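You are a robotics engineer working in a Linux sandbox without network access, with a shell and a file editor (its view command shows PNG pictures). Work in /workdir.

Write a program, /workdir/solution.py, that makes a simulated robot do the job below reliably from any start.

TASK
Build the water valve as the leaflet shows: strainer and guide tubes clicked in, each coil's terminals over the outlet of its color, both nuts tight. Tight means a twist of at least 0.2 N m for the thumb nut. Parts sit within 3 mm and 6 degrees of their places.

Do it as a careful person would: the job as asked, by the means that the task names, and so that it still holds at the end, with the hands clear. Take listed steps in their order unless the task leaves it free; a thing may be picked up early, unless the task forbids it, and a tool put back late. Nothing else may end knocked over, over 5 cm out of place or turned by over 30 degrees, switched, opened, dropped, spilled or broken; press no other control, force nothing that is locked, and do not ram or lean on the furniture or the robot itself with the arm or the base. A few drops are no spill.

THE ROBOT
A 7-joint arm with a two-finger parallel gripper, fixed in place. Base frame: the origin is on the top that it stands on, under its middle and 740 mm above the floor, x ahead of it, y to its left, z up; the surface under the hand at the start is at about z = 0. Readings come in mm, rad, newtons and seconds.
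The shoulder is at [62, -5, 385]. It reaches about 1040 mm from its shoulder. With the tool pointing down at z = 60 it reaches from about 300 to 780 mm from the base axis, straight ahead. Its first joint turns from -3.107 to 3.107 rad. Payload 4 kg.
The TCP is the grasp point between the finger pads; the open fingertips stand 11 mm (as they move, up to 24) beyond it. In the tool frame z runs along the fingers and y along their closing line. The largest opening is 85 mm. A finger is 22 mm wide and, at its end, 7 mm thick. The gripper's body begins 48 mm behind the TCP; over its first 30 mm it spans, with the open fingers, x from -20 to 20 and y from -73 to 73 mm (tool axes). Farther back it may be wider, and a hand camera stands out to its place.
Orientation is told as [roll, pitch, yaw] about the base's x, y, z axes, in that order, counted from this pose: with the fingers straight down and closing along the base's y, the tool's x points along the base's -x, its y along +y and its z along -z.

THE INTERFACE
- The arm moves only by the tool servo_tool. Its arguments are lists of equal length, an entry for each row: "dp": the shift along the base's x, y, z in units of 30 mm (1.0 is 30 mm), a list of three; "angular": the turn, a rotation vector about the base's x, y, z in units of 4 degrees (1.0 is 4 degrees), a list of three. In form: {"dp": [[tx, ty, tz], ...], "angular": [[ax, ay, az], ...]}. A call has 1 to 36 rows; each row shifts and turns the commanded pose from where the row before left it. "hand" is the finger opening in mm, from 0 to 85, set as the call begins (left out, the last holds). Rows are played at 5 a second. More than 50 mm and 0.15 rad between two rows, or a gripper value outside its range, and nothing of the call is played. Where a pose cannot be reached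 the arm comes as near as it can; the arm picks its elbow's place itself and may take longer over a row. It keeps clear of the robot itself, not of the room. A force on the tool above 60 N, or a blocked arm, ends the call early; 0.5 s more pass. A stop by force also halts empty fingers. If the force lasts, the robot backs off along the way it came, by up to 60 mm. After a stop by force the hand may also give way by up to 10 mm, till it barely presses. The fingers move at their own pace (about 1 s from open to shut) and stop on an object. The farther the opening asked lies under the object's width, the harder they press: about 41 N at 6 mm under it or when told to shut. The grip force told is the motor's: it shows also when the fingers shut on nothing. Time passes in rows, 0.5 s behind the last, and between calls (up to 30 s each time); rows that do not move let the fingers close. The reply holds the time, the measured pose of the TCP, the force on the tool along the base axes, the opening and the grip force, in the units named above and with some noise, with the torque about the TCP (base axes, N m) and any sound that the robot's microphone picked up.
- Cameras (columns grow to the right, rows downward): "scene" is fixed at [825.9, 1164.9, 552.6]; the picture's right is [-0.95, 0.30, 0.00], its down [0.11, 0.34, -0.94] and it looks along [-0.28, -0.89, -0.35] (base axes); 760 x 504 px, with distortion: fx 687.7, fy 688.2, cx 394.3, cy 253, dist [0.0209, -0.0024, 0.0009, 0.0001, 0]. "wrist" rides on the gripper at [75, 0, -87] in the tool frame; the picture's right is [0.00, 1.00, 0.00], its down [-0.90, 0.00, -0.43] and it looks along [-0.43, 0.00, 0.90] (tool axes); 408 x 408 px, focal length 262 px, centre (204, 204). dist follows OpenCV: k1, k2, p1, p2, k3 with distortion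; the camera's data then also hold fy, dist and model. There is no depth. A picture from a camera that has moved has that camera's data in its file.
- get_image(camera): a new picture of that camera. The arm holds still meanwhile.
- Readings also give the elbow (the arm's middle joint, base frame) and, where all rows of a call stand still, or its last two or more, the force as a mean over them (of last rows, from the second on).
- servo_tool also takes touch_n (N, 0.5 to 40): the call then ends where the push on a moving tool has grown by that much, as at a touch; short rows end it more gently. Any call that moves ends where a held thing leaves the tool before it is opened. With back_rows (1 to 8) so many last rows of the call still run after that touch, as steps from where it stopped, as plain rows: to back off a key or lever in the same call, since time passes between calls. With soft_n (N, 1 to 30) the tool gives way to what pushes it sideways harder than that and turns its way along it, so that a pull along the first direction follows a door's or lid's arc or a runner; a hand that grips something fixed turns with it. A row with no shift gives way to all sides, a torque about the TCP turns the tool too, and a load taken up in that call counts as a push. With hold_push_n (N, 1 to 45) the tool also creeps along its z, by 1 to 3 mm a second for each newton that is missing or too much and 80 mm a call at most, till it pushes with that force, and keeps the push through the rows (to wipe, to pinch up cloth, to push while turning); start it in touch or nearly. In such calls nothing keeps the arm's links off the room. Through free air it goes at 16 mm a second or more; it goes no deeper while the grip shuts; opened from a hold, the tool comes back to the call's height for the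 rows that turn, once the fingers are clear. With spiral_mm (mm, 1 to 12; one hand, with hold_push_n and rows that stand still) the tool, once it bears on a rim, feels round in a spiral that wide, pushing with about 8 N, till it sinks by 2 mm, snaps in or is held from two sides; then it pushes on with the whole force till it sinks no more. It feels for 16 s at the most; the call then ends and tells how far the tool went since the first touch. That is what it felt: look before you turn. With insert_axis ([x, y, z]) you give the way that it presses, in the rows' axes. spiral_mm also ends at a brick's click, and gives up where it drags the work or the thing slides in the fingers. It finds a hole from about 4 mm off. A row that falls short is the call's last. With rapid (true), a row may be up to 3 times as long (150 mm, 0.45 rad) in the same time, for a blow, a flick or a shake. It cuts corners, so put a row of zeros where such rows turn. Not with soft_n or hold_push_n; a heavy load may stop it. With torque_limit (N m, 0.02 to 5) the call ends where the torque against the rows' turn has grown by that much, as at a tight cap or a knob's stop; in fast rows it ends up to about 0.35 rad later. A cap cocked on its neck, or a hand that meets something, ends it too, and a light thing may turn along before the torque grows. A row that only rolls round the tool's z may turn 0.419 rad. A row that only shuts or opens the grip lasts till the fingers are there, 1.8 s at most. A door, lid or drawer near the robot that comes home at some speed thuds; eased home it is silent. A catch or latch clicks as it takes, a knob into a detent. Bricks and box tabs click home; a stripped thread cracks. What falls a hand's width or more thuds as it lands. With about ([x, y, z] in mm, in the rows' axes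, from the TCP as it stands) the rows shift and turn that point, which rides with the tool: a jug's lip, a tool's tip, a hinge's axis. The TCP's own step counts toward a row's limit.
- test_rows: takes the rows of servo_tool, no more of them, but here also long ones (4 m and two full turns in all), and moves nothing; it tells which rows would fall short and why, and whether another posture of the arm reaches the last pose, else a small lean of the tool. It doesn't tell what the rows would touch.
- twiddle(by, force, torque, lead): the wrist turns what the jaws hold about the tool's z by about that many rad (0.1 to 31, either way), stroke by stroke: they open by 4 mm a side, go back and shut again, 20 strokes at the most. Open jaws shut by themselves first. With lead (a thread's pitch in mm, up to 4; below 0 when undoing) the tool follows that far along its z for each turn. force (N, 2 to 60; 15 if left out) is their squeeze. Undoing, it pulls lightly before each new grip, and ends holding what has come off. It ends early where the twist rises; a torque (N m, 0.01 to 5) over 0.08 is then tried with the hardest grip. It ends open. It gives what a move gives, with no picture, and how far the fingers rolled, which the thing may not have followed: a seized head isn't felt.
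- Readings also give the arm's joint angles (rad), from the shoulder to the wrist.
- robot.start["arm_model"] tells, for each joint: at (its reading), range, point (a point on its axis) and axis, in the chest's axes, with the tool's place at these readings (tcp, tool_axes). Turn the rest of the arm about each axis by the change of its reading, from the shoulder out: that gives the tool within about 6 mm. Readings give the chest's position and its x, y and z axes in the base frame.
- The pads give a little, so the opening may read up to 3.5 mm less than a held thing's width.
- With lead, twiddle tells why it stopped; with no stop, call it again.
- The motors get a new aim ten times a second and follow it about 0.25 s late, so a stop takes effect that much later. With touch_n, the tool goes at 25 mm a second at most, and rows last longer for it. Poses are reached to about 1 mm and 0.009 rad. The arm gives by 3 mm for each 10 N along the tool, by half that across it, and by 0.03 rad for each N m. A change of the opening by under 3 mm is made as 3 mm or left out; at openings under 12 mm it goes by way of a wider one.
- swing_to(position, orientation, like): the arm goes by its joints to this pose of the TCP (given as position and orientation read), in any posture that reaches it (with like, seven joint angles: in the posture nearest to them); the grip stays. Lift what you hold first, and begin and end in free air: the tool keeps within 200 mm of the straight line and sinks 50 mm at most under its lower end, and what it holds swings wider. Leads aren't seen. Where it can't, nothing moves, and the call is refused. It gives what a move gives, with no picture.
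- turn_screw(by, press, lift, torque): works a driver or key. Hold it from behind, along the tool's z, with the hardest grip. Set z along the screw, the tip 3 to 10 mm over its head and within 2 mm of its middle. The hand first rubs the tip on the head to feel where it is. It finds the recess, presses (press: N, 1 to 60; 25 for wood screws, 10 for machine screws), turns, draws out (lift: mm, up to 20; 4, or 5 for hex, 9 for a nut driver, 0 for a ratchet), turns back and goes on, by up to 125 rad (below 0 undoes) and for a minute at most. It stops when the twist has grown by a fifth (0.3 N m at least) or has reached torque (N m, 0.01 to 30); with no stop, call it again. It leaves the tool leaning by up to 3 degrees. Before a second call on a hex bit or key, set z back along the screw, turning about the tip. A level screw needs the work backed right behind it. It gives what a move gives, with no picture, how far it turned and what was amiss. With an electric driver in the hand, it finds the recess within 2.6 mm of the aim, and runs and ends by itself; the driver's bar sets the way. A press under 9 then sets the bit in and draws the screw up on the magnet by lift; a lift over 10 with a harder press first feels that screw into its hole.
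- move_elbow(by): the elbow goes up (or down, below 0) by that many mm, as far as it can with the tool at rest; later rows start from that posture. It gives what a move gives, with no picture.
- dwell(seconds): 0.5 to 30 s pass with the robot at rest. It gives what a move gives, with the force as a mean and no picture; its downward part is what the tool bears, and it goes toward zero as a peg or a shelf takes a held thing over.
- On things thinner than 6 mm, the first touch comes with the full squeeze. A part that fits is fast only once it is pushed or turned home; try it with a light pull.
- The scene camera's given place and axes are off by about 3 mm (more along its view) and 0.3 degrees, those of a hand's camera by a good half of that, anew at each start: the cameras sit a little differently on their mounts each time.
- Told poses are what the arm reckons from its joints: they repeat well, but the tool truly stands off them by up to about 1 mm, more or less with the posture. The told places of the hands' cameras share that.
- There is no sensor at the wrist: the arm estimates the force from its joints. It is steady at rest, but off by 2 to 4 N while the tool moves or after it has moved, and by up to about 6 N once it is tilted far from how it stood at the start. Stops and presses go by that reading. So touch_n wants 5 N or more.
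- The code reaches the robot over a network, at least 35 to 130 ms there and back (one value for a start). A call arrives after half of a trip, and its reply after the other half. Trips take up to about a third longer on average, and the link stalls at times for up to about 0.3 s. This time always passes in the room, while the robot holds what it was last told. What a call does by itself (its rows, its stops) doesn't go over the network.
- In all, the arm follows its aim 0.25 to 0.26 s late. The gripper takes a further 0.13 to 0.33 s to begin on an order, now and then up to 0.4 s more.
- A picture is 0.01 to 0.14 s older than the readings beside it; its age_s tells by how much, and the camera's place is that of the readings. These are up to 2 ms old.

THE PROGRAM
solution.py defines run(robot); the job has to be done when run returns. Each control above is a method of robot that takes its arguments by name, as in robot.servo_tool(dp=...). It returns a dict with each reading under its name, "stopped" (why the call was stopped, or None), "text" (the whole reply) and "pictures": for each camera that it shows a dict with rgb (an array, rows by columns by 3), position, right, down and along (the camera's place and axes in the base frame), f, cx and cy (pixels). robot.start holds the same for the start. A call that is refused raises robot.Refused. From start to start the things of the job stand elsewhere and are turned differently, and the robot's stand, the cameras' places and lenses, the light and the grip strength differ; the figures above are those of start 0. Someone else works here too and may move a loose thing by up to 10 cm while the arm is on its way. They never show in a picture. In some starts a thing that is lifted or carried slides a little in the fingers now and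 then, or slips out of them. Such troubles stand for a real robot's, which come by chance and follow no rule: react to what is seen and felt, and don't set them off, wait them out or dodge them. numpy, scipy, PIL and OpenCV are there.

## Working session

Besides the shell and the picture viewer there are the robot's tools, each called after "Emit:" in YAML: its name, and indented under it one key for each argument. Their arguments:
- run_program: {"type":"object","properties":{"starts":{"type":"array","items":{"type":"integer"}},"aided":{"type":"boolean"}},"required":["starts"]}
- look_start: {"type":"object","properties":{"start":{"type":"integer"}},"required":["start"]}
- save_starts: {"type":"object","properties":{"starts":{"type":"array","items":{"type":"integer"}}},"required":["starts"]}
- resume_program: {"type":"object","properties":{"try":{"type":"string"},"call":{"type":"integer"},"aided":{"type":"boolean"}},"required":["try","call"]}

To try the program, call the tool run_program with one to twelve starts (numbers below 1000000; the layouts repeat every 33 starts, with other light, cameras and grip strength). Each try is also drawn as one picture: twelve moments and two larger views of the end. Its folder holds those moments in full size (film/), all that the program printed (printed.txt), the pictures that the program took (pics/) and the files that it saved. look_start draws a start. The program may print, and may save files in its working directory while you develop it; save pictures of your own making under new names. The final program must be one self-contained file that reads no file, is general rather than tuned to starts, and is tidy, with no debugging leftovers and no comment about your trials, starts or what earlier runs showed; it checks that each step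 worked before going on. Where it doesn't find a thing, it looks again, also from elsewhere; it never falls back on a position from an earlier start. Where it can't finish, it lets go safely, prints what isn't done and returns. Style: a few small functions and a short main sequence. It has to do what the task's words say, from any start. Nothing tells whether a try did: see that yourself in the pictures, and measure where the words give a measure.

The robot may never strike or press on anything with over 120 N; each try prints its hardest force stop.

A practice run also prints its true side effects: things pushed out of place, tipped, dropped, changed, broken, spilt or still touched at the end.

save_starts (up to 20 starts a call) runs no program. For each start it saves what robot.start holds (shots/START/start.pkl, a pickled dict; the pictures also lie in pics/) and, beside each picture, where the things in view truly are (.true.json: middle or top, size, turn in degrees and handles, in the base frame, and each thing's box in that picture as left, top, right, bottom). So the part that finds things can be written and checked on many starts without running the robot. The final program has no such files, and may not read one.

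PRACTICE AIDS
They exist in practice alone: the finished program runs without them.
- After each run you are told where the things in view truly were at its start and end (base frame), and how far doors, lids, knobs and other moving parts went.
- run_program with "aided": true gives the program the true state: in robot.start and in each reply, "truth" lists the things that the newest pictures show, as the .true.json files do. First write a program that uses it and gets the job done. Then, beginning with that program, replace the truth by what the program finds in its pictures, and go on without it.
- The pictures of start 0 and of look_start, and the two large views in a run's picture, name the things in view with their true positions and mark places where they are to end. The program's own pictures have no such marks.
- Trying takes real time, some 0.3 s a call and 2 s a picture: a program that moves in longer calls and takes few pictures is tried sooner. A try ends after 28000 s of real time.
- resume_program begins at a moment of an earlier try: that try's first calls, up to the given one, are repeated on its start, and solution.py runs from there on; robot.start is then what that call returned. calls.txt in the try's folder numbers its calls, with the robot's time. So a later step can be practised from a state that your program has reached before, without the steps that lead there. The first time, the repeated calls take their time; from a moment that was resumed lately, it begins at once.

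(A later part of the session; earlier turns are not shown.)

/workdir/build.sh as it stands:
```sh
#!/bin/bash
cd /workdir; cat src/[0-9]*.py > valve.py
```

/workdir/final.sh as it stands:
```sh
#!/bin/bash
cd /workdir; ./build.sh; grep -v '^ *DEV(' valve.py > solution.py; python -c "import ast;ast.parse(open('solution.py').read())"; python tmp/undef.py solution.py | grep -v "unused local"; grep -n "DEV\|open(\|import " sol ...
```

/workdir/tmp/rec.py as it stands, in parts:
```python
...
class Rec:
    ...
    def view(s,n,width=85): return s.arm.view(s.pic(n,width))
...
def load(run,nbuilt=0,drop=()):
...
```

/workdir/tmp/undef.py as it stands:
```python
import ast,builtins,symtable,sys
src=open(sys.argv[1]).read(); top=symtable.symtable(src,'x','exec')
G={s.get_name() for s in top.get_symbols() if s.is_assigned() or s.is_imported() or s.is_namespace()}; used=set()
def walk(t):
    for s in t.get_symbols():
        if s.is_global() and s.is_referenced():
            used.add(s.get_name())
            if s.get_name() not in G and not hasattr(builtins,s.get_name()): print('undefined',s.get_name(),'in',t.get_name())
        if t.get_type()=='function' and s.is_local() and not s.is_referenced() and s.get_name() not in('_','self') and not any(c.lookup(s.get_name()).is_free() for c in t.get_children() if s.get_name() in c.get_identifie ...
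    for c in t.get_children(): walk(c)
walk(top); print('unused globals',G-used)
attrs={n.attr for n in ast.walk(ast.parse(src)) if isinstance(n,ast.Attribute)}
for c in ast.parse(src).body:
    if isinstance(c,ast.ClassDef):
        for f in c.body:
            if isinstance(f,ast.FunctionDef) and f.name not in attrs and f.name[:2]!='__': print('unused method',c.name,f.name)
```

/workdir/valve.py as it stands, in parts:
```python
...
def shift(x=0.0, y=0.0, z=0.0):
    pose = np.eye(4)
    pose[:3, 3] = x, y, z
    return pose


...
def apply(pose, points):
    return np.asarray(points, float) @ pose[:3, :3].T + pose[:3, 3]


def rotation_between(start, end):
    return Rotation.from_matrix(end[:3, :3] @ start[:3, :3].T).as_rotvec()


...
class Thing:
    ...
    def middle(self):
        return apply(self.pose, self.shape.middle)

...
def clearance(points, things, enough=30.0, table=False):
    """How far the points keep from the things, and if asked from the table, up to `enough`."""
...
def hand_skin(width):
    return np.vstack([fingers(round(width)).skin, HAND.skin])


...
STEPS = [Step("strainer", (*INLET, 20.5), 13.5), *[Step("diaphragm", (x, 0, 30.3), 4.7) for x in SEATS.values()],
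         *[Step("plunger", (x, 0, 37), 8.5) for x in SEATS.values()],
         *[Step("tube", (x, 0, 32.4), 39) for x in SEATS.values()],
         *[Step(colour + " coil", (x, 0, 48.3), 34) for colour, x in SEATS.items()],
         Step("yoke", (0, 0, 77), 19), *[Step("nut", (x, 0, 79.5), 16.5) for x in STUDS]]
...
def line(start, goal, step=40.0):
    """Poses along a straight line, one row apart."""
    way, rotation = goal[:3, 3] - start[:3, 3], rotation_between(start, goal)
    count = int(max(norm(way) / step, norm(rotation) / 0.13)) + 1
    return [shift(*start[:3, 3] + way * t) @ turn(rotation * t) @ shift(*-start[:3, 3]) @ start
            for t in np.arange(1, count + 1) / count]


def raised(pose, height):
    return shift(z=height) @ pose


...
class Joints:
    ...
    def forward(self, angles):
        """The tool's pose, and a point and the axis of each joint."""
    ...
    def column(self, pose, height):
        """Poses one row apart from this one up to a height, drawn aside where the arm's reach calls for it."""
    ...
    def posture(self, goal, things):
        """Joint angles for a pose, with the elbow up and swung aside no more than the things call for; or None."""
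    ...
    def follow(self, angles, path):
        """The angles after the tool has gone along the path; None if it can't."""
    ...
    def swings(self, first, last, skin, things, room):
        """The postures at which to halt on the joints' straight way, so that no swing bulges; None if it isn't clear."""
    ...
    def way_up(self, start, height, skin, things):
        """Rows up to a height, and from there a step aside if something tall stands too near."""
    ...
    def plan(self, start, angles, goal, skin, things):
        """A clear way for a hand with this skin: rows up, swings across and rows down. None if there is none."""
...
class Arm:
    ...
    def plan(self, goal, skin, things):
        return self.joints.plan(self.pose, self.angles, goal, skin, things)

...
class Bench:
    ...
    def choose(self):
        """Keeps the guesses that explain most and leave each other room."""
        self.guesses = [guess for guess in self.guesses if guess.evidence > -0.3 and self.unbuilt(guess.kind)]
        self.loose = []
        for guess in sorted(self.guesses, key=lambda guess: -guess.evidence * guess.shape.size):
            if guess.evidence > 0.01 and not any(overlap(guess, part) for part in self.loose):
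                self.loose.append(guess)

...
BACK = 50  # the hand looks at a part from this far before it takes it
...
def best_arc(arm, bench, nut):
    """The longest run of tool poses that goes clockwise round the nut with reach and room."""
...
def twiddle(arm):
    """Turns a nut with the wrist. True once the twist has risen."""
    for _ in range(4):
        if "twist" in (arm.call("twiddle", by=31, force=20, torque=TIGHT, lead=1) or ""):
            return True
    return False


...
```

```bash
cd /workdir; export PYTHONPATH=$PYTHONPATH:tmp; cat > solution.py <<'E'
import numpy as np
def run(robot):
    for force in (20, 20, 20, 40, 20, 40, 20, 40, 20, 40):
        r = robot.twiddle(by=31, force=force, torque=0.35, lead=1)
        print(force, r.get("fingers rolled"), r.get("strokes"), r["stopped"], np.round(r["position"], 1), np.round(r["joint angles"], 1)[[4, 6]], "crack" in r["text"])
E
cat > tmp/r13.py <<'E'
from rec import *
r,b=load('034_start1056',15); arm=r.arm
b.guesses=[t for t in b.guesses if t.kind in('holder',) or t.kind=='nut' and t.middle[0]<250]; b.choose()
v=r.view(398,37); J=arm.joints; things=b.things; skin=hand_skin(36); pose=arm.pose
q=np.array([0.68,0.87,0.92,2.1,-1.09,0.76,-2.87]); p=J.forward(q)[0]; q=J.follow(q,line(p,pose)); print(q.round(2)); arm.reading['joint angles']=q.tolist()
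nut=b.built[STEPS[14]]; arc=best_arc(arm,b,nut); goal=raised(arc[len(arc)//2],3)@shift(z=-BACK)
print(arm.plan(goal,skin,things) is not None)
for height in (0,110,150,200,260,340):
    rise=J.way_up(arm.pose,height,skin,things); over,*sink=*J.column(goal,max(height,goal[2,3]+10))[::-1],goal
    up=rise[-1] if rise else arm.pose; room=min(clearance(apply(p,skin),things,26,table=True) for p in (up,over))-2
    first,last=J.follow(arm.angles,rise),J.posture(over,things)
    P=[J.forward(a)[0] for a in np.linspace(first,last,13)]; pl=np.array([p[:3,3] for p in P])
    print(height,round(room,1),J.swings(first,last,skin,things,room) is not None,round(min(clearance(apply(p,skin),things,table=True) for p in P)),(pl-pl[0])[[3,6,9,12]].round().tolist())
E
python tmp/r13.py
```

```text
Traceback (most recent call last):
  File "/workdir/tmp/r13.py", line 5, in <module>
    q=np.array([0.68,0.87,0.92,2.1,-1.09,0.76,-2.87]); p=J.forward(q)[0]; q=J.follow(q,line(p,pose)); print(q.round(2)); arm.reading['joint angles']=q.tolist()
                                                                                                            ^^^^^^^
AttributeError: 'NoneType' object has no attribute 'round'
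```

Emit:
resume_program:
  try: "034_start1056"
  call: 346

```text
start 1056: the program ran to its end; ended at 1070 s after 10 calls; force stops 0; side effects: none; picture: runs/037_start1056/film.png
truly, at the start (base frame, mm): diaphragm middle [486.0, 94.0, 8.0], turned -96.0 degrees; valve plunger middle [392.0, 190.0, 17.0], turned -34.0 degrees; blue coil middle [414.0, -177.0, 14.0], turned 140.0 degrees; diaphragm middle [762.0, 233.0, 8.0], turned 114.0 degrees; valve plunger middle [585.0, 12.0, 17.0], turned -168.0 degrees; green coil middle [262.0, -48.0, 14.0], turned 143.0 degrees; diaphragm middle [342.0, 199.0, 8.0], turned 69.0 degrees; valve plunger middle [593.0, 297.0, 17.0], turned 1.0 degrees; brown coil middle [364.0, -413.0, 14.0], turned -119.0 degrees; coil yoke middle [215.0, -207.0, 7.0], turned 75.0 degrees; guide tube middle [367.0, 119.0, 12.0], turned -122.0 degrees; guide tube middle [734.0, 64.0, 12.0], turned 141.0 degrees; guide tube middle [576.0, 232.0, 12.0], turned -17.0 degrees; thumb nut middle [313.0, -275.0, 9.0], turned -61.0 degrees; thumb nut middle [185.0, -359.0, 9.0], turned 85.0 degrees; inlet strainer middle [309.0, 30.0, 14.0], turned -166.0 degrees
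truly, at the end (base frame, mm): blue coil middle [416.0, 3.0, 62.0], turned -135.0 degrees; green coil middle [383.0, -29.0, 62.0], turned -135.0 degrees; brown coil middle [350.0, -62.0, 62.0], turned -135.0 degrees; coil yoke middle [386.0, -31.0, 84.0], turned -135.0 degrees; guide tube middle [418.0, 1.0, 58.0], turned 123.0 degrees; guide tube middle [353.0, -64.0, 58.0], turned 93.0 degrees; guide tube middle [385.0, -32.0, 58.0], turned -44.0 degrees; thumb nut middle [445.0, 28.0, 88.0], turned -27.0 degrees; thumb nut middle [185.0, -359.0, 9.0], turned 85.0 degrees; inlet strainer middle [422.0, -68.0, 37.0], turned 169.0 degrees; plunger holder middle [605.0, 131.0, 8.0], turned -135.0 degrees; leaflet middle [586.0, -232.0, 133.0], turned -135.0 degrees
20 16.406 6 None [445.1  27.1 111.4] [-1.1 -2.9] False
20 12.566 5 None [445.2  27.2 110.3] [-1.1 -2.9] False
20 9.721 6 None [445.4  27.4 110.4] [-1.  -2.5] False
40 0.035 2 the twist at the wrist rose to the torque asked for [446.   27.2 110. ] [-0.1 -0.3] False
20 6.859 5 the twist at the wrist rose to the torque asked for [445.3  27.  111.4] [-0.4 -0.8] False
40 4.049 6 the twist at the wrist rose to the torque asked for [444.4  27.  111.5] [0.3 0.4] False
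20 1.676 3 the twist at the wrist rose to the torque asked for [445.4  28.4 111.8] [-0.4 -0.8] False
40 3.997 7 the twist at the wrist rose to the torque asked for [445.5  27.9 112.1] [0.3 0.4] False
20 1.414 3 the twist at the wrist rose to the torque asked for [445.3  28.7 112.3] [-0.5 -0.9] False
40 0.384 2 the twist at the wrist rose to the torque asked for [445.7  29.1 112.2] [-0.7 -1.2] False
```

```bash
cd /workdir; export PYTHONPATH=$PYTHONPATH:tmp; cat > solution.py <<'E'
import numpy as np
def run(robot):
    def yaw():
        r = robot.get_image(camera="wrist")
        return [(t["yaw"], t["centre"][2]) for t in r.get("truth", []) if "nut" in t["name"] and t["centre"][2] > 50]
    def step(deg, **kw):
        r = robot.servo_tool(dp=[[0, 0, 0]] * 4, angular=[[0, 0, deg / 4]] + [[0, 0, 0]] * 3, **kw)
        return r
    for i in range(5):
        r = robot.twiddle(by=31, force=20, torque=0.35, lead=1)
        print(r.get("fingers rolled"), r.get("strokes"), r["stopped"], yaw())
        if r["stopped"]:
            break
    for deg in (2, -2, -2, 2):
        r = step(deg); print("free", deg, r["moment"][2], round(np.degrees(r["orientation"][2]), 1))
    step(0, hand=0); r = step(0); print("grip", r["finger_force"], r["moment"][2], round(np.degrees(r["orientation"][2]), 1), yaw())
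    for k in range(16):
        r = step(-1.0 if k < 8 else -3); print(k, r["moment"][2], round(np.degrees(r["orientation"][2]), 1), yaw())
    r = step(0, hand=37); r = step(0); print("open", r["moment"][2], yaw())
E
cat > tmp/r13.py <<'E'
from rec import *
r,b=load('034_start1056',15); arm=r.arm
b.guesses=[t for t in b.guesses if t.kind in('holder',) or t.kind=='nut' and t.middle[0]<250]; b.choose()
v=r.view(398,37); J=arm.joints; things=b.things; skin=hand_skin(36); pose=arm.pose
for q7 in (-2.6,-2.8,-2.95):
  q=np.array([0.68,0.87,0.92,2.1,-1.09,0.76,q7]); p=J.forward(q)[0]; up=raised(p,50); q=J.follow(q,line(p,up))
  print(q7,np.degrees(rotation_between(up,pose)).round(),q is not None and q.round(2))
  if q is None: continue
  nut=b.built[STEPS[14]]; arc=best_arc(arm,b,nut); goal=raised(arc[len(arc)//2],3)@shift(z=-BACK)
  print(J.plan(up,q,goal,skin,things) is not None)
  for height in (0,200,340):
    rise=J.way_up(up,height,skin,things); over,*sink=*J.column(goal,max(height,goal[2,3]+10))[::-1],goal
    top=rise[-1] if rise else up; room=min(clearance(apply(p,skin),things,26,table=True) for p in (top,over))-2
    first,last=J.follow(q,rise),J.posture(over,things)
    if first is None: print(height,'no rise'); continue
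    P=[J.forward(a)[0] for a in np.linspace(first,last,13)]; pl=np.array([p[:3,3] for p in P])
    print(height,round(room,1),J.swings(first,last,skin,things,room) is not None,round(min(clearance(apply(p,skin),things,table=True) for p in P)),(pl-pl[0])[[3,6,9,12]].round().tolist())
E
python tmp/r13.py
```

```text
-2.6 [ -1.  -0. -22.] [ 0.75  0.78  1.03  2.08 -0.93  0.85 -2.72]
True
0 24 False 22 [[-31.0, -7.0, -15.0], [-40.0, -10.0, -17.0], [-28.0, -8.0, -9.0], [3.0, 1.0, 10.0]]
200 24 True 30 [[-27.0, -8.0, -19.0], [-35.0, -11.0, -24.0], [-24.0, -8.0, -18.0], [3.0, 1.0, -0.0]]
340 no rise
-2.8 [ -1.  -0. -11.] [ 0.75  0.78  1.03  2.08 -0.93  0.85 -2.92]
True
0 24 False 23 [[-31.0, -7.0, -15.0], [-40.0, -10.0, -17.0], [-28.0, -8.0, -9.0], [3.0, 1.0, 10.0]]
200 24 True 30 [[-27.0, -8.0, -19.0], [-35.0, -11.0, -24.0], [-24.0, -8.0, -18.0], [3.0, 1.0, -0.0]]
340 no rise
-2.95 [-1. -0. -2.] False
```

Emit:
resume_program:
  try: "034_start1056"
  call: 346
  aided: true

```text
start 1056: the program ran to its end; ended at 936 s after 50 calls; force stops 0; side effects: none; picture: runs/038_start1056/film.png
truly, at the start (base frame, mm): diaphragm middle [486.0, 94.0, 8.0], turned -96.0 degrees; valve plunger middle [392.0, 190.0, 17.0], turned -34.0 degrees; blue coil middle [414.0, -177.0, 14.0], turned 140.0 degrees; diaphragm middle [762.0, 233.0, 8.0], turned 114.0 degrees; valve plunger middle [585.0, 12.0, 17.0], turned -168.0 degrees; green coil middle [262.0, -48.0, 14.0], turned 143.0 degrees; diaphragm middle [342.0, 199.0, 8.0], turned 69.0 degrees; valve plunger middle [593.0, 297.0, 17.0], turned 1.0 degrees; brown coil middle [364.0, -413.0, 14.0], turned -119.0 degrees; coil yoke middle [215.0, -207.0, 7.0], turned 75.0 degrees; guide tube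 middle [367.0, 119.0, 12.0], turned -122.0 degrees; guide tube middle [734.0, 64.0, 12.0], turned 141.0 degrees; guide tube middle [576.0, 232.0, 12.0], turned -17.0 degrees; thumb nut middle [313.0, -275.0, 9.0], turned -61.0 degrees; thumb nut middle [185.0, -359.0, 9.0], turned 85.0 degrees; inlet strainer middle [309.0, 30.0, 14.0], turned -166.0 degrees
truly, at the end (base frame, mm): blue coil middle [416.0, 3.0, 62.0], turned -135.0 degrees; green coil middle [383.0, -29.0, 62.0], turned -135.0 degrees; brown coil middle [350.0, -62.0, 62.0], turned -135.0 degrees; coil yoke middle [386.0, -31.0, 84.0], turned -135.0 degrees; guide tube middle [418.0, 1.0, 58.0], turned 123.0 degrees; guide tube middle [353.0, -64.0, 58.0], turned 93.0 degrees; guide tube middle [385.0, -32.0, 58.0], turned -44.0 degrees; thumb nut middle [445.0, 28.0, 88.0], turned -25.0 degrees; thumb nut middle [185.0, -359.0, 9.0], turned 85.0 degrees; inlet strainer middle [422.0, -68.0, 37.0], turned 169.0 degrees; plunger holder middle [605.0, 131.0, 8.0], turned -135.0 degrees; leaflet middle [586.0, -232.0, 133.0], turned -135.0 degrees
16.406 6 None [(125.0, 91.0)]
12.566 5 None [(127.0, 89.0)]
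9.721 6 None [(-18.0, 88.0)]
4.224 6 the twist at the wrist rose to the torque asked for [(-21.0, 88.0)]
free 2 0.14 85.9
free -2 0.16 84.0
free -2 0.11 82.2
free 2 0.15 84.0
grip 29.3 0.26 84.2 [(-21.0, 88.0)]
0 0.37 83.7 [(-21.0, 88.0)]
1 0.36 82.6 [(-22.0, 88.0)]
2 0.36 81.5 [(-22.0, 88.0)]
3 0.47 80.7 [(-23.0, 88.0)]
4 0.38 79.6 [(-23.0, 88.0)]
5 0.53 78.7 [(-23.0, 88.0)]
6 0.4 77.4 [(-24.0, 88.0)]
7 0.42 76.4 [(-24.0, 88.0)]
8 0.29 73.4 [(-24.0, 88.0)]
9 0.3 70.5 [(-24.0, 88.0)]
10 0.35 67.4 [(-25.0, 88.0)]
11 0.16 64.6 [(-25.0, 88.0)]
12 0.2 61.3 [(-25.0, 88.0)]
13 0.13 58.4 [(-25.0, 88.0)]
14 0.07 55.3 [(-25.0, 88.0)]
15 -0.02 52.1 [(-25.0, 88.0)]
open 0.04 [(-25.0, 88.0)]
```

```bash
cd /workdir && ./final.sh && cmp solution.py old/final_032.py && echo same; ls src; wc -l src/*
```

```text
unused globals {'run', 'coil_shape'}
7:import collections
8:import contextlib
9:import copy
10:import functools
11:import heapq
12:import itertools
14:import cv2
15:import numpy as np
16:from scipy.spatial.transform import Rotation
 1879 11913 94799 solution.py
0
same
10_geometry.py
15_models.py
20_vision.py
30_arm.py
40_find.py
50_grips.py
60_survey.py
70_work.py
80_main.py
  224 src/10_geometry.py
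  111 src/15_models.py
  204 src/20_vision.py
  301 src/30_arm.py
  267 src/40_find.py
  237 src/50_grips.py
  155 src/60_survey.py
  363 src/70_work.py
   23 src/80_main.py
 1885 total
```

```bash
cd /workdir && cat src/70_work.py
```

```text
# ---------------------------------------------------------------- handling parts

def check_place(bench, part, view, from_above=False):
    """Sets a part's pose right by a close picture. True if the part is there and has hardly moved."""
    found = relocate(bench, part, view, from_above)
    same = found and norm(found.middle - part.middle) < 6 and norm(rotation_between(part.pose, found.pose)) < 0.25
    if found:
        bench.forget(part)
        part.pose = found.pose
        bench.add(part)
    else:
        print(f"the {part.kind} is not where it was seen")
        bench.lose(part)
    bench.take_in(view)
    return same


def approach(arm, bench, part, move):
    """Goes to the part and looks at it closely. True if it lies as the move was planned for."""
    arm.travel(move.way, hand=move.grip.opening)
    return (check_place(bench, part, arm.view())
            and hand_room(part.pose @ move.grip.take, move.grip.width, move.grip.opening, bench.besides(part)) > 0.3)


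def take(arm, bench, part, grip):
    """Closes the fingers on the part, and notes the grip as it came out."""
    goal = part.pose @ grip.take
    arm.move(goal @ shift(z=12 - BACK))
    if arm.move(goal, touch_n=8):
        arm.move(raised(arm.pose, 1.5))
    arrived = norm(arm.pose[:3, 3] - goal[:3, 3]) < 6
    for _ in range(2):
        if arrived and not arm.holds:
            arm.set_fingers(max(grip.width - 6, 0))
    if not arm.holds or arm.width > grip.width + 2:
        let_go(arm, grip)
        arm.joints.barred.append(goal @ shift(z=-BACK))
        bench.lose(part)
        raise Trouble(f"the fingers did not close on the {part.kind}")
    off = inv(goal) @ arm.pose
    tool = grip.tool @ shift(off[0, 3], 0, off[2, 3]) @ turn(Y * rotation_between(np.eye(4), off)[1])
    arm.load = part.kind, grip._replace(tool=tool)
    bench.forget(part)


def let_go(arm, grip):
    arm.load = None
    arm.set_fingers(grip.width + 9)
    arm.move(arm.pose @ shift(z=-BACK))


def drag(arm, bench, part):
    """Pulls a part out of a tight spot with the shut fingertips."""
    plan = plan_drag(arm, bench, part)
    if not plan:
        bench.lose(part)
        raise Trouble(f"there is no way to get at the {part.kind}")
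    arm.travel(plan.way, hand=30)
    before = part.middle
    if check_place(bench, part, arm.view()):
        tool = shift(*part.middle - before) @ plan.tool
        arm.set_fingers(0)
        arm.move(raised(tool, 8))
        arm.move(raised(tool, -5), touch_n=5)
        arm.move(raised(arm.pose, min(0.3 * (arm.reading["ft_force"][2] - 6), 0)))
        arm.move(shift(*plan.pull) @ arm.pose, touch_n=20)
        arm.move(raised(arm.pose, 8))
        arm.move(arm.pose @ shift(z=-BACK))
        bench.forget(part)
        bench.lose(part.moved(plan.pull))
        bench.fallen.add(part.kind)


def carry(arm, bench, places, height):
    """Takes the held part to the best of the places, and stays this high over it. Gives that place."""
    options = itertools.islice(roomy(arm, arm.pose, arm.load[1], places, bench.things), 12)
    place, way = plan_carry(arm, arm.pose, arm.angles, *arm.load, options, height, bench.things) or (None, None)
    arm.travel(way)
    return place


def sight(arm, bench):
    """Learns from a picture how the part now sits in the fingers. Gives the picture."""
    (kind, grip), view = arm.load, arm.view()
    part = find_in_hand(bench, arm.held, arm.pose, view, min(1, (arm.width + 1) / grip.width))
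    arm.load = kind, grip._replace(tool=inv(part.pose) @ arm.pose)
    return view


def set_down(arm, bench, places):
    place = carry(arm, bench, places, HOVER)
    sight(arm, bench)
    kind, grip = arm.load
    goal = place @ grip.rest @ grip.tool
    arm.move(raised(goal, -3), touch_n=6)
    bench.add(Thing(kind, shift(*arm.pose[:2, 3] - goal[:2, 3]) @ place @ grip.rest))
    let_go(arm, grip)


# ---------------------------------------------------------------- building

def seat(arm, kind, goal):
    """Lowers the held part into its place. True if it went in, and with a snap where it has to click."""
    def above():
        return arm.pose[2, 3] - goal[2, 3] - PROUD.get(kind, 0)

    clicks, arm.heard = kind in ("strainer", "tube"), ""
    leeway = 5 if clicks else 2.5
    arm.move(raised(goal, -1.5), touch_n=7)
    DEV("lowered", arm, goal)
    if above() > leeway:
        arm.press(10, spiral_mm=2.5)
        DEV("spiral", arm, goal)
    if not clicks or above() > leeway:
        return above() <= leeway and (kind != "nut" or above() > -5.5)
    for options in ({}, {"spiral_mm": 2.5}, {}):
        if "snap" not in arm.heard:
            arm.press(45, **options)
            DEV("pressed", arm, goal)
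    return "snap" in arm.heard


def still_there(arm, grip):
    """Whether the fingers, sent back to where they have just let go of a part, close on it again."""
    arm.move(arm.pose @ shift(z=BACK - 2), touch_n=8)
    arm.set_fingers(grip.width - 6)
    felt = arm.holds and abs(arm.width - grip.width) < 2
    let_go(arm, grip)
    return felt


def fit(arm, bench, step, places):
    """Puts the held part into the valve and looks whether it sits right. A nut that is held upright is not let go."""
    place = carry(arm, bench, places, step.entry + HOVER)
    for _ in range(3):
        view = sight(arm, bench)
        others = [arm.held, *bench.built.values(), *bench.loose]
        valve = refine(bench.valve, [view], slack(1.5, 1.5, 1, 0.2, 0.2, 0.3), others)[0]
        grip = arm.load[1]
        goal = valve.pose @ inv(bench.valve.pose) @ place @ grip.tool
        if hand_room(raised(goal, 3), grip.width, grip.width + 5, bench.things) < 0.3:
            raise Trouble(f"the {step.kind} has slid too far in the fingers")
        arm.move(raised(goal, step.entry + 3))
        if seat(arm, step.kind, goal):
            bench.built[step], arm.load = Thing(step.kind, place), None
            if step.kind != "nut" or lean_of(arm.pose) > 0.035:
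                let_go(arm, grip)
            if step.kind == "plunger" and not still_there(arm, grip):
                arm.dropped = bench.built.pop(step)
                raise Trouble("the plunger has not stayed in its place")
            if step.kind not in PROUD:
                inspect(arm, bench, [step], [arm.view()])
            return
        arm.move(raised(goal, step.entry + HOVER))
    raise Trouble(f"the {step.kind} does not go home")


def sits(part, found):
    """Whether a part was found at its place, with a margin on what the task allows."""
    rotation = rotation_between(part.pose, found.pose)
    return (norm(found.middle - part.middle) < 2.8 and found.tilt < rad(5)
            and (not has_heading(part) or abs(rotation[2]) < rad(3)))


def inspect(arm, bench, steps, views=()):
    """Looks whether the parts of these steps sit in their places. Those that don't count as loose again."""
    doubts = {step: [] for step in steps}
    for view in itertools.chain(views, side_views(arm, bench, apply(bench.valve.pose, steps[0].place))):
        for step in list(doubts):
            found = relocate(bench, bench.built[step], view)
            if found and found.score > min(CLEAR, 0.9 * PARTS[step.kind].least) and sits(bench.built[step], found):
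                del doubts[step]
            elif found:
                doubts[step].append(found)
        if not doubts:
            return
    for step, sightings in doubts.items():
        found = max(sightings, key=lambda found: found.score, default=None)
        if not found:
            print(f"the {step.kind} is not in its place")
            bench.lose(bench.built.pop(step))
            bench.fallen.add(step.kind)
        elif not sits(bench.built[step], found):
            print(f"the {bench.built.pop(step).kind} does not sit right")
            bench.add(found)


def uncovered(bench):
    """The steps whose parts sit loosely in the valve with nothing over them."""
    def fell_into(step):
        place = apply(bench.valve.pose, step.place)
        return any(part.kind == step.kind and part.tilt < 0.3 and norm((part.middle - place)[:2]) < 6 for part in bench.loose)

    steps = [step for step in STEPS if step in bench.built or fell_into(step)]
    return [step for index, step in enumerate(steps) if step in bench.built and step.kind not in PROUD and not any(
        later.place[0] == step.place[0] or "yoke" in (step.kind, later.kind) for later in steps[index + 1:])]


def best_arc(arm, bench, nut):
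    """The longest run of tool poses that goes clockwise round the nut with reach and room."""
    hold, runs = HOLDS["nut"][0], []

    def usable(pose):
        return (arm.joints.within_reach(pose) and arm.joints.posture(pose, bench.room) is not None
                and room_cost(pose, hold.width, hold.width + 12, bench.besides(nut)) < np.inf)

    for lean in rad([0, -20, 20, -30, 30]):
        tool = pinch(hold, lean, ((0, 0, 1, 0),), 0)[0]
        poses = [nut.pose @ turn(-Z * spin) @ tool for spin in rad(range(0, 720, 6))]
        runs += [list(run) for good, run in itertools.groupby(poses, usable) if good]
        if runs and not lean:
            break
    longest = max(runs, key=len, default=[])
    return longest[max(0, len(longest) // 2 - 12):][:24]


def turn_by_strokes(arm, arc):
    """Turns a nut with a leaning hand, to and fro along the arc. True once two strokes running have met the twist."""
    width, stalled = HOLDS["nut"][0].width, False
    for stroke in range(600 // len(arc)):
        level = [raised(pose, PROUD["nut"] * max(0.5 - stroke * len(arc) / 720, 0)) for pose in arc]
        arm.move(level[0])
        arm.set_fingers(width - 6)
        stopped = arm.play([raised(pose, -0.02 * row) for row, pose in enumerate(level[1:])], level[0], torque_limit=TIGHT)
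        reached = int(np.argmin([norm(rotation_between(arm.pose, pose)) for pose in arc]))
        DEV("stroke %d/%d M%s" % (reached, len(arc), arm.reading["moment"]), arm, level[reached])
        arm.set_fingers(width + 12)
        if stopped and stalled and reached < 6:
            return True
        stalled = stopped
        arm.play(level[reached::-1], level[reached])
    return False


def twiddle(arm):
    """Turns a nut with the wrist. True once the twist has risen."""
    for _ in range(4):
        if "twist" in (arm.call("twiddle", by=31, force=20, torque=TIGHT, lead=1) or ""):
            return True
    return False


def tighten(arm, bench, step):
    """Screws down a nut that sits on its stud, and looks whether it has run down. The hand may still be holding it."""
    nut = bench.built[step]
    if not arm.holds:
        arc = best_arc(arm, bench, nut)
        if len(arc) < 4:
            raise Hopeless("there is no room to turn the nut")
        start = raised(arc[0] if lean_of(arc[0]) > 0.1 else arc[len(arc) // 2], PROUD["nut"] / 2)
        arm.travel(arm.plan(start @ shift(z=-BACK), hand_skin(36), bench.things), hand=36)
        arm.move(start)
    tight = twiddle(arm) if lean_of(arm.pose) < 0.1 else turn_by_strokes(arm, arc)
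    arm.move(arm.pose @ shift(z=-BACK))
    view = arm.view()
    low, high = (edge_scores(nut.moved(Z * up), view, bench.besides(nut), square(1, 0.5))[0].max() for up in (0, PROUD["nut"]))
    DEV("nut low %.2f high %.2f" % (low, high), arm)
    if not tight or high > low + 0.05:
        raise Trouble("the nut is not tight yet")
    bench.tight.add(step)


def look_for(arm, bench, kind):
    """Looks round till all parts of this kind are known, and if that isn't enough, closely at the best hint of one."""
    if bench.missing(kind, 0.06) > 0:
        survey(arm, bench, lambda gain: gain < 2 or bench.missing(kind, 0.06) <= 0)
    hint = bench.hint(kind) if bench.missing(kind, 0.06) > 0 else None
    if hint:
        with contextlib.suppress(Trouble):
            bench.take_in(look_down(arm, bench, hint.middle))


def on_valve(bench, part):
    return bench.floor(part.middle[None])[0] > 20


def pick(arm, bench, kind):
    """The part of this kind to go for next: one that lies on the valve, else a clearly seen one near it."""
    for _ in range(4):
        look_for(arm, bench, kind)
        parts = [part for part in bench.loose if part.kind == kind]
        bench.propped = kind if kind in bench.fallen - {"yoke"} and not parts else None
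        if parts:
            return min(parts, key=lambda part: (not on_valve(bench, part), -min(part.evidence, 0.1),
                                                norm(part.middle - bench.valve.middle)))
        bench.fallen.add(kind)
        bench.unseen += 0.5
    raise Hopeless(f"no {kind} was found")


def advance(arm, bench, step):
    """Fits a part for the step, or sets it down or drags it so that it is easier to fit."""
    part = pick(arm, bench, step.kind)
    if part.score < CLEAR and ("coil" in part.kind or part.kind in bench.fallen or toppled(part)):
        with contextlib.suppress(Trouble):
            check_place(bench, part, look_down(arm, bench, part.middle), from_above=True)
    if part not in bench.loose:
        return
    may_lean = part.kind == "plunger" and on_valve(bench, part)
    fitting = None if may_lean else plan_fitting(arm, bench, part, step)
    move = fitting or plan_layover(arm, bench, part)
    if not move:
        drag(arm, bench, part)
    elif approach(arm, bench, part, move):
        take(arm, bench, part, move.grip)
        if fitting:
            fit(arm, bench, step, move.places)
        else:
            set_down(arm, bench, move.places)


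def free_hand(arm, bench):
    """Sets down what the hand still holds: on a clear spot if it can get to one, else right where it is."""
    if arm.load:
        with contextlib.suppress(Trouble):
            set_down(arm, bench, list(layovers(arm, bench, arm.held, 0)))
    if arm.load:
        arm.move(raised(arm.pose, -arm.held.skin[:, 2].min()), touch_n=6)
        arm.dropped = arm.held
        let_go(arm, arm.load[1])
        arm.joints.barred.append(arm.pose)


def recover(arm, bench):
    """After a mishap: frees the hand, finds what it has lost, and if that was near the valve, looks what still sits there."""
    near = norm((arm.pose[:3, 3] - bench.valve.middle)[:2]) < 140
    free_hand(arm, bench)
    lost, arm.dropped = arm.dropped, None
    if lost:
        bench.lose(lost)
        bench.fallen.add(lost.kind)
        arm.rise(arm.pose[2, 3] + 50)
        look_for(arm, bench, lost.kind)
    if near and uncovered(bench):
        inspect(arm, bench, uncovered(bench))


def open_steps(bench):
    return [step for step in STEPS if step not in bench.built or step.kind == "nut" and step not in bench.tight]


def build(arm, bench):
    """Works on the first step that is not done, till all are or one of them has had too many goes."""
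    goes, shaken = collections.Counter(), False
    while open_steps(bench):
        step = open_steps(bench)[0]
        DEV(step, arm, bench)
        goes[step] += 1
        if goes[step] > 40:
            raise Hopeless(f"the {step.kind} could not be fitted")
        try:
            if shaken:
                recover(arm, bench)
            elif step in bench.built:
                tighten(arm, bench, step)
            else:
                advance(arm, bench, step)
            shaken = False
        except Trouble as trouble:
            print(trouble)
            shaken = True
```

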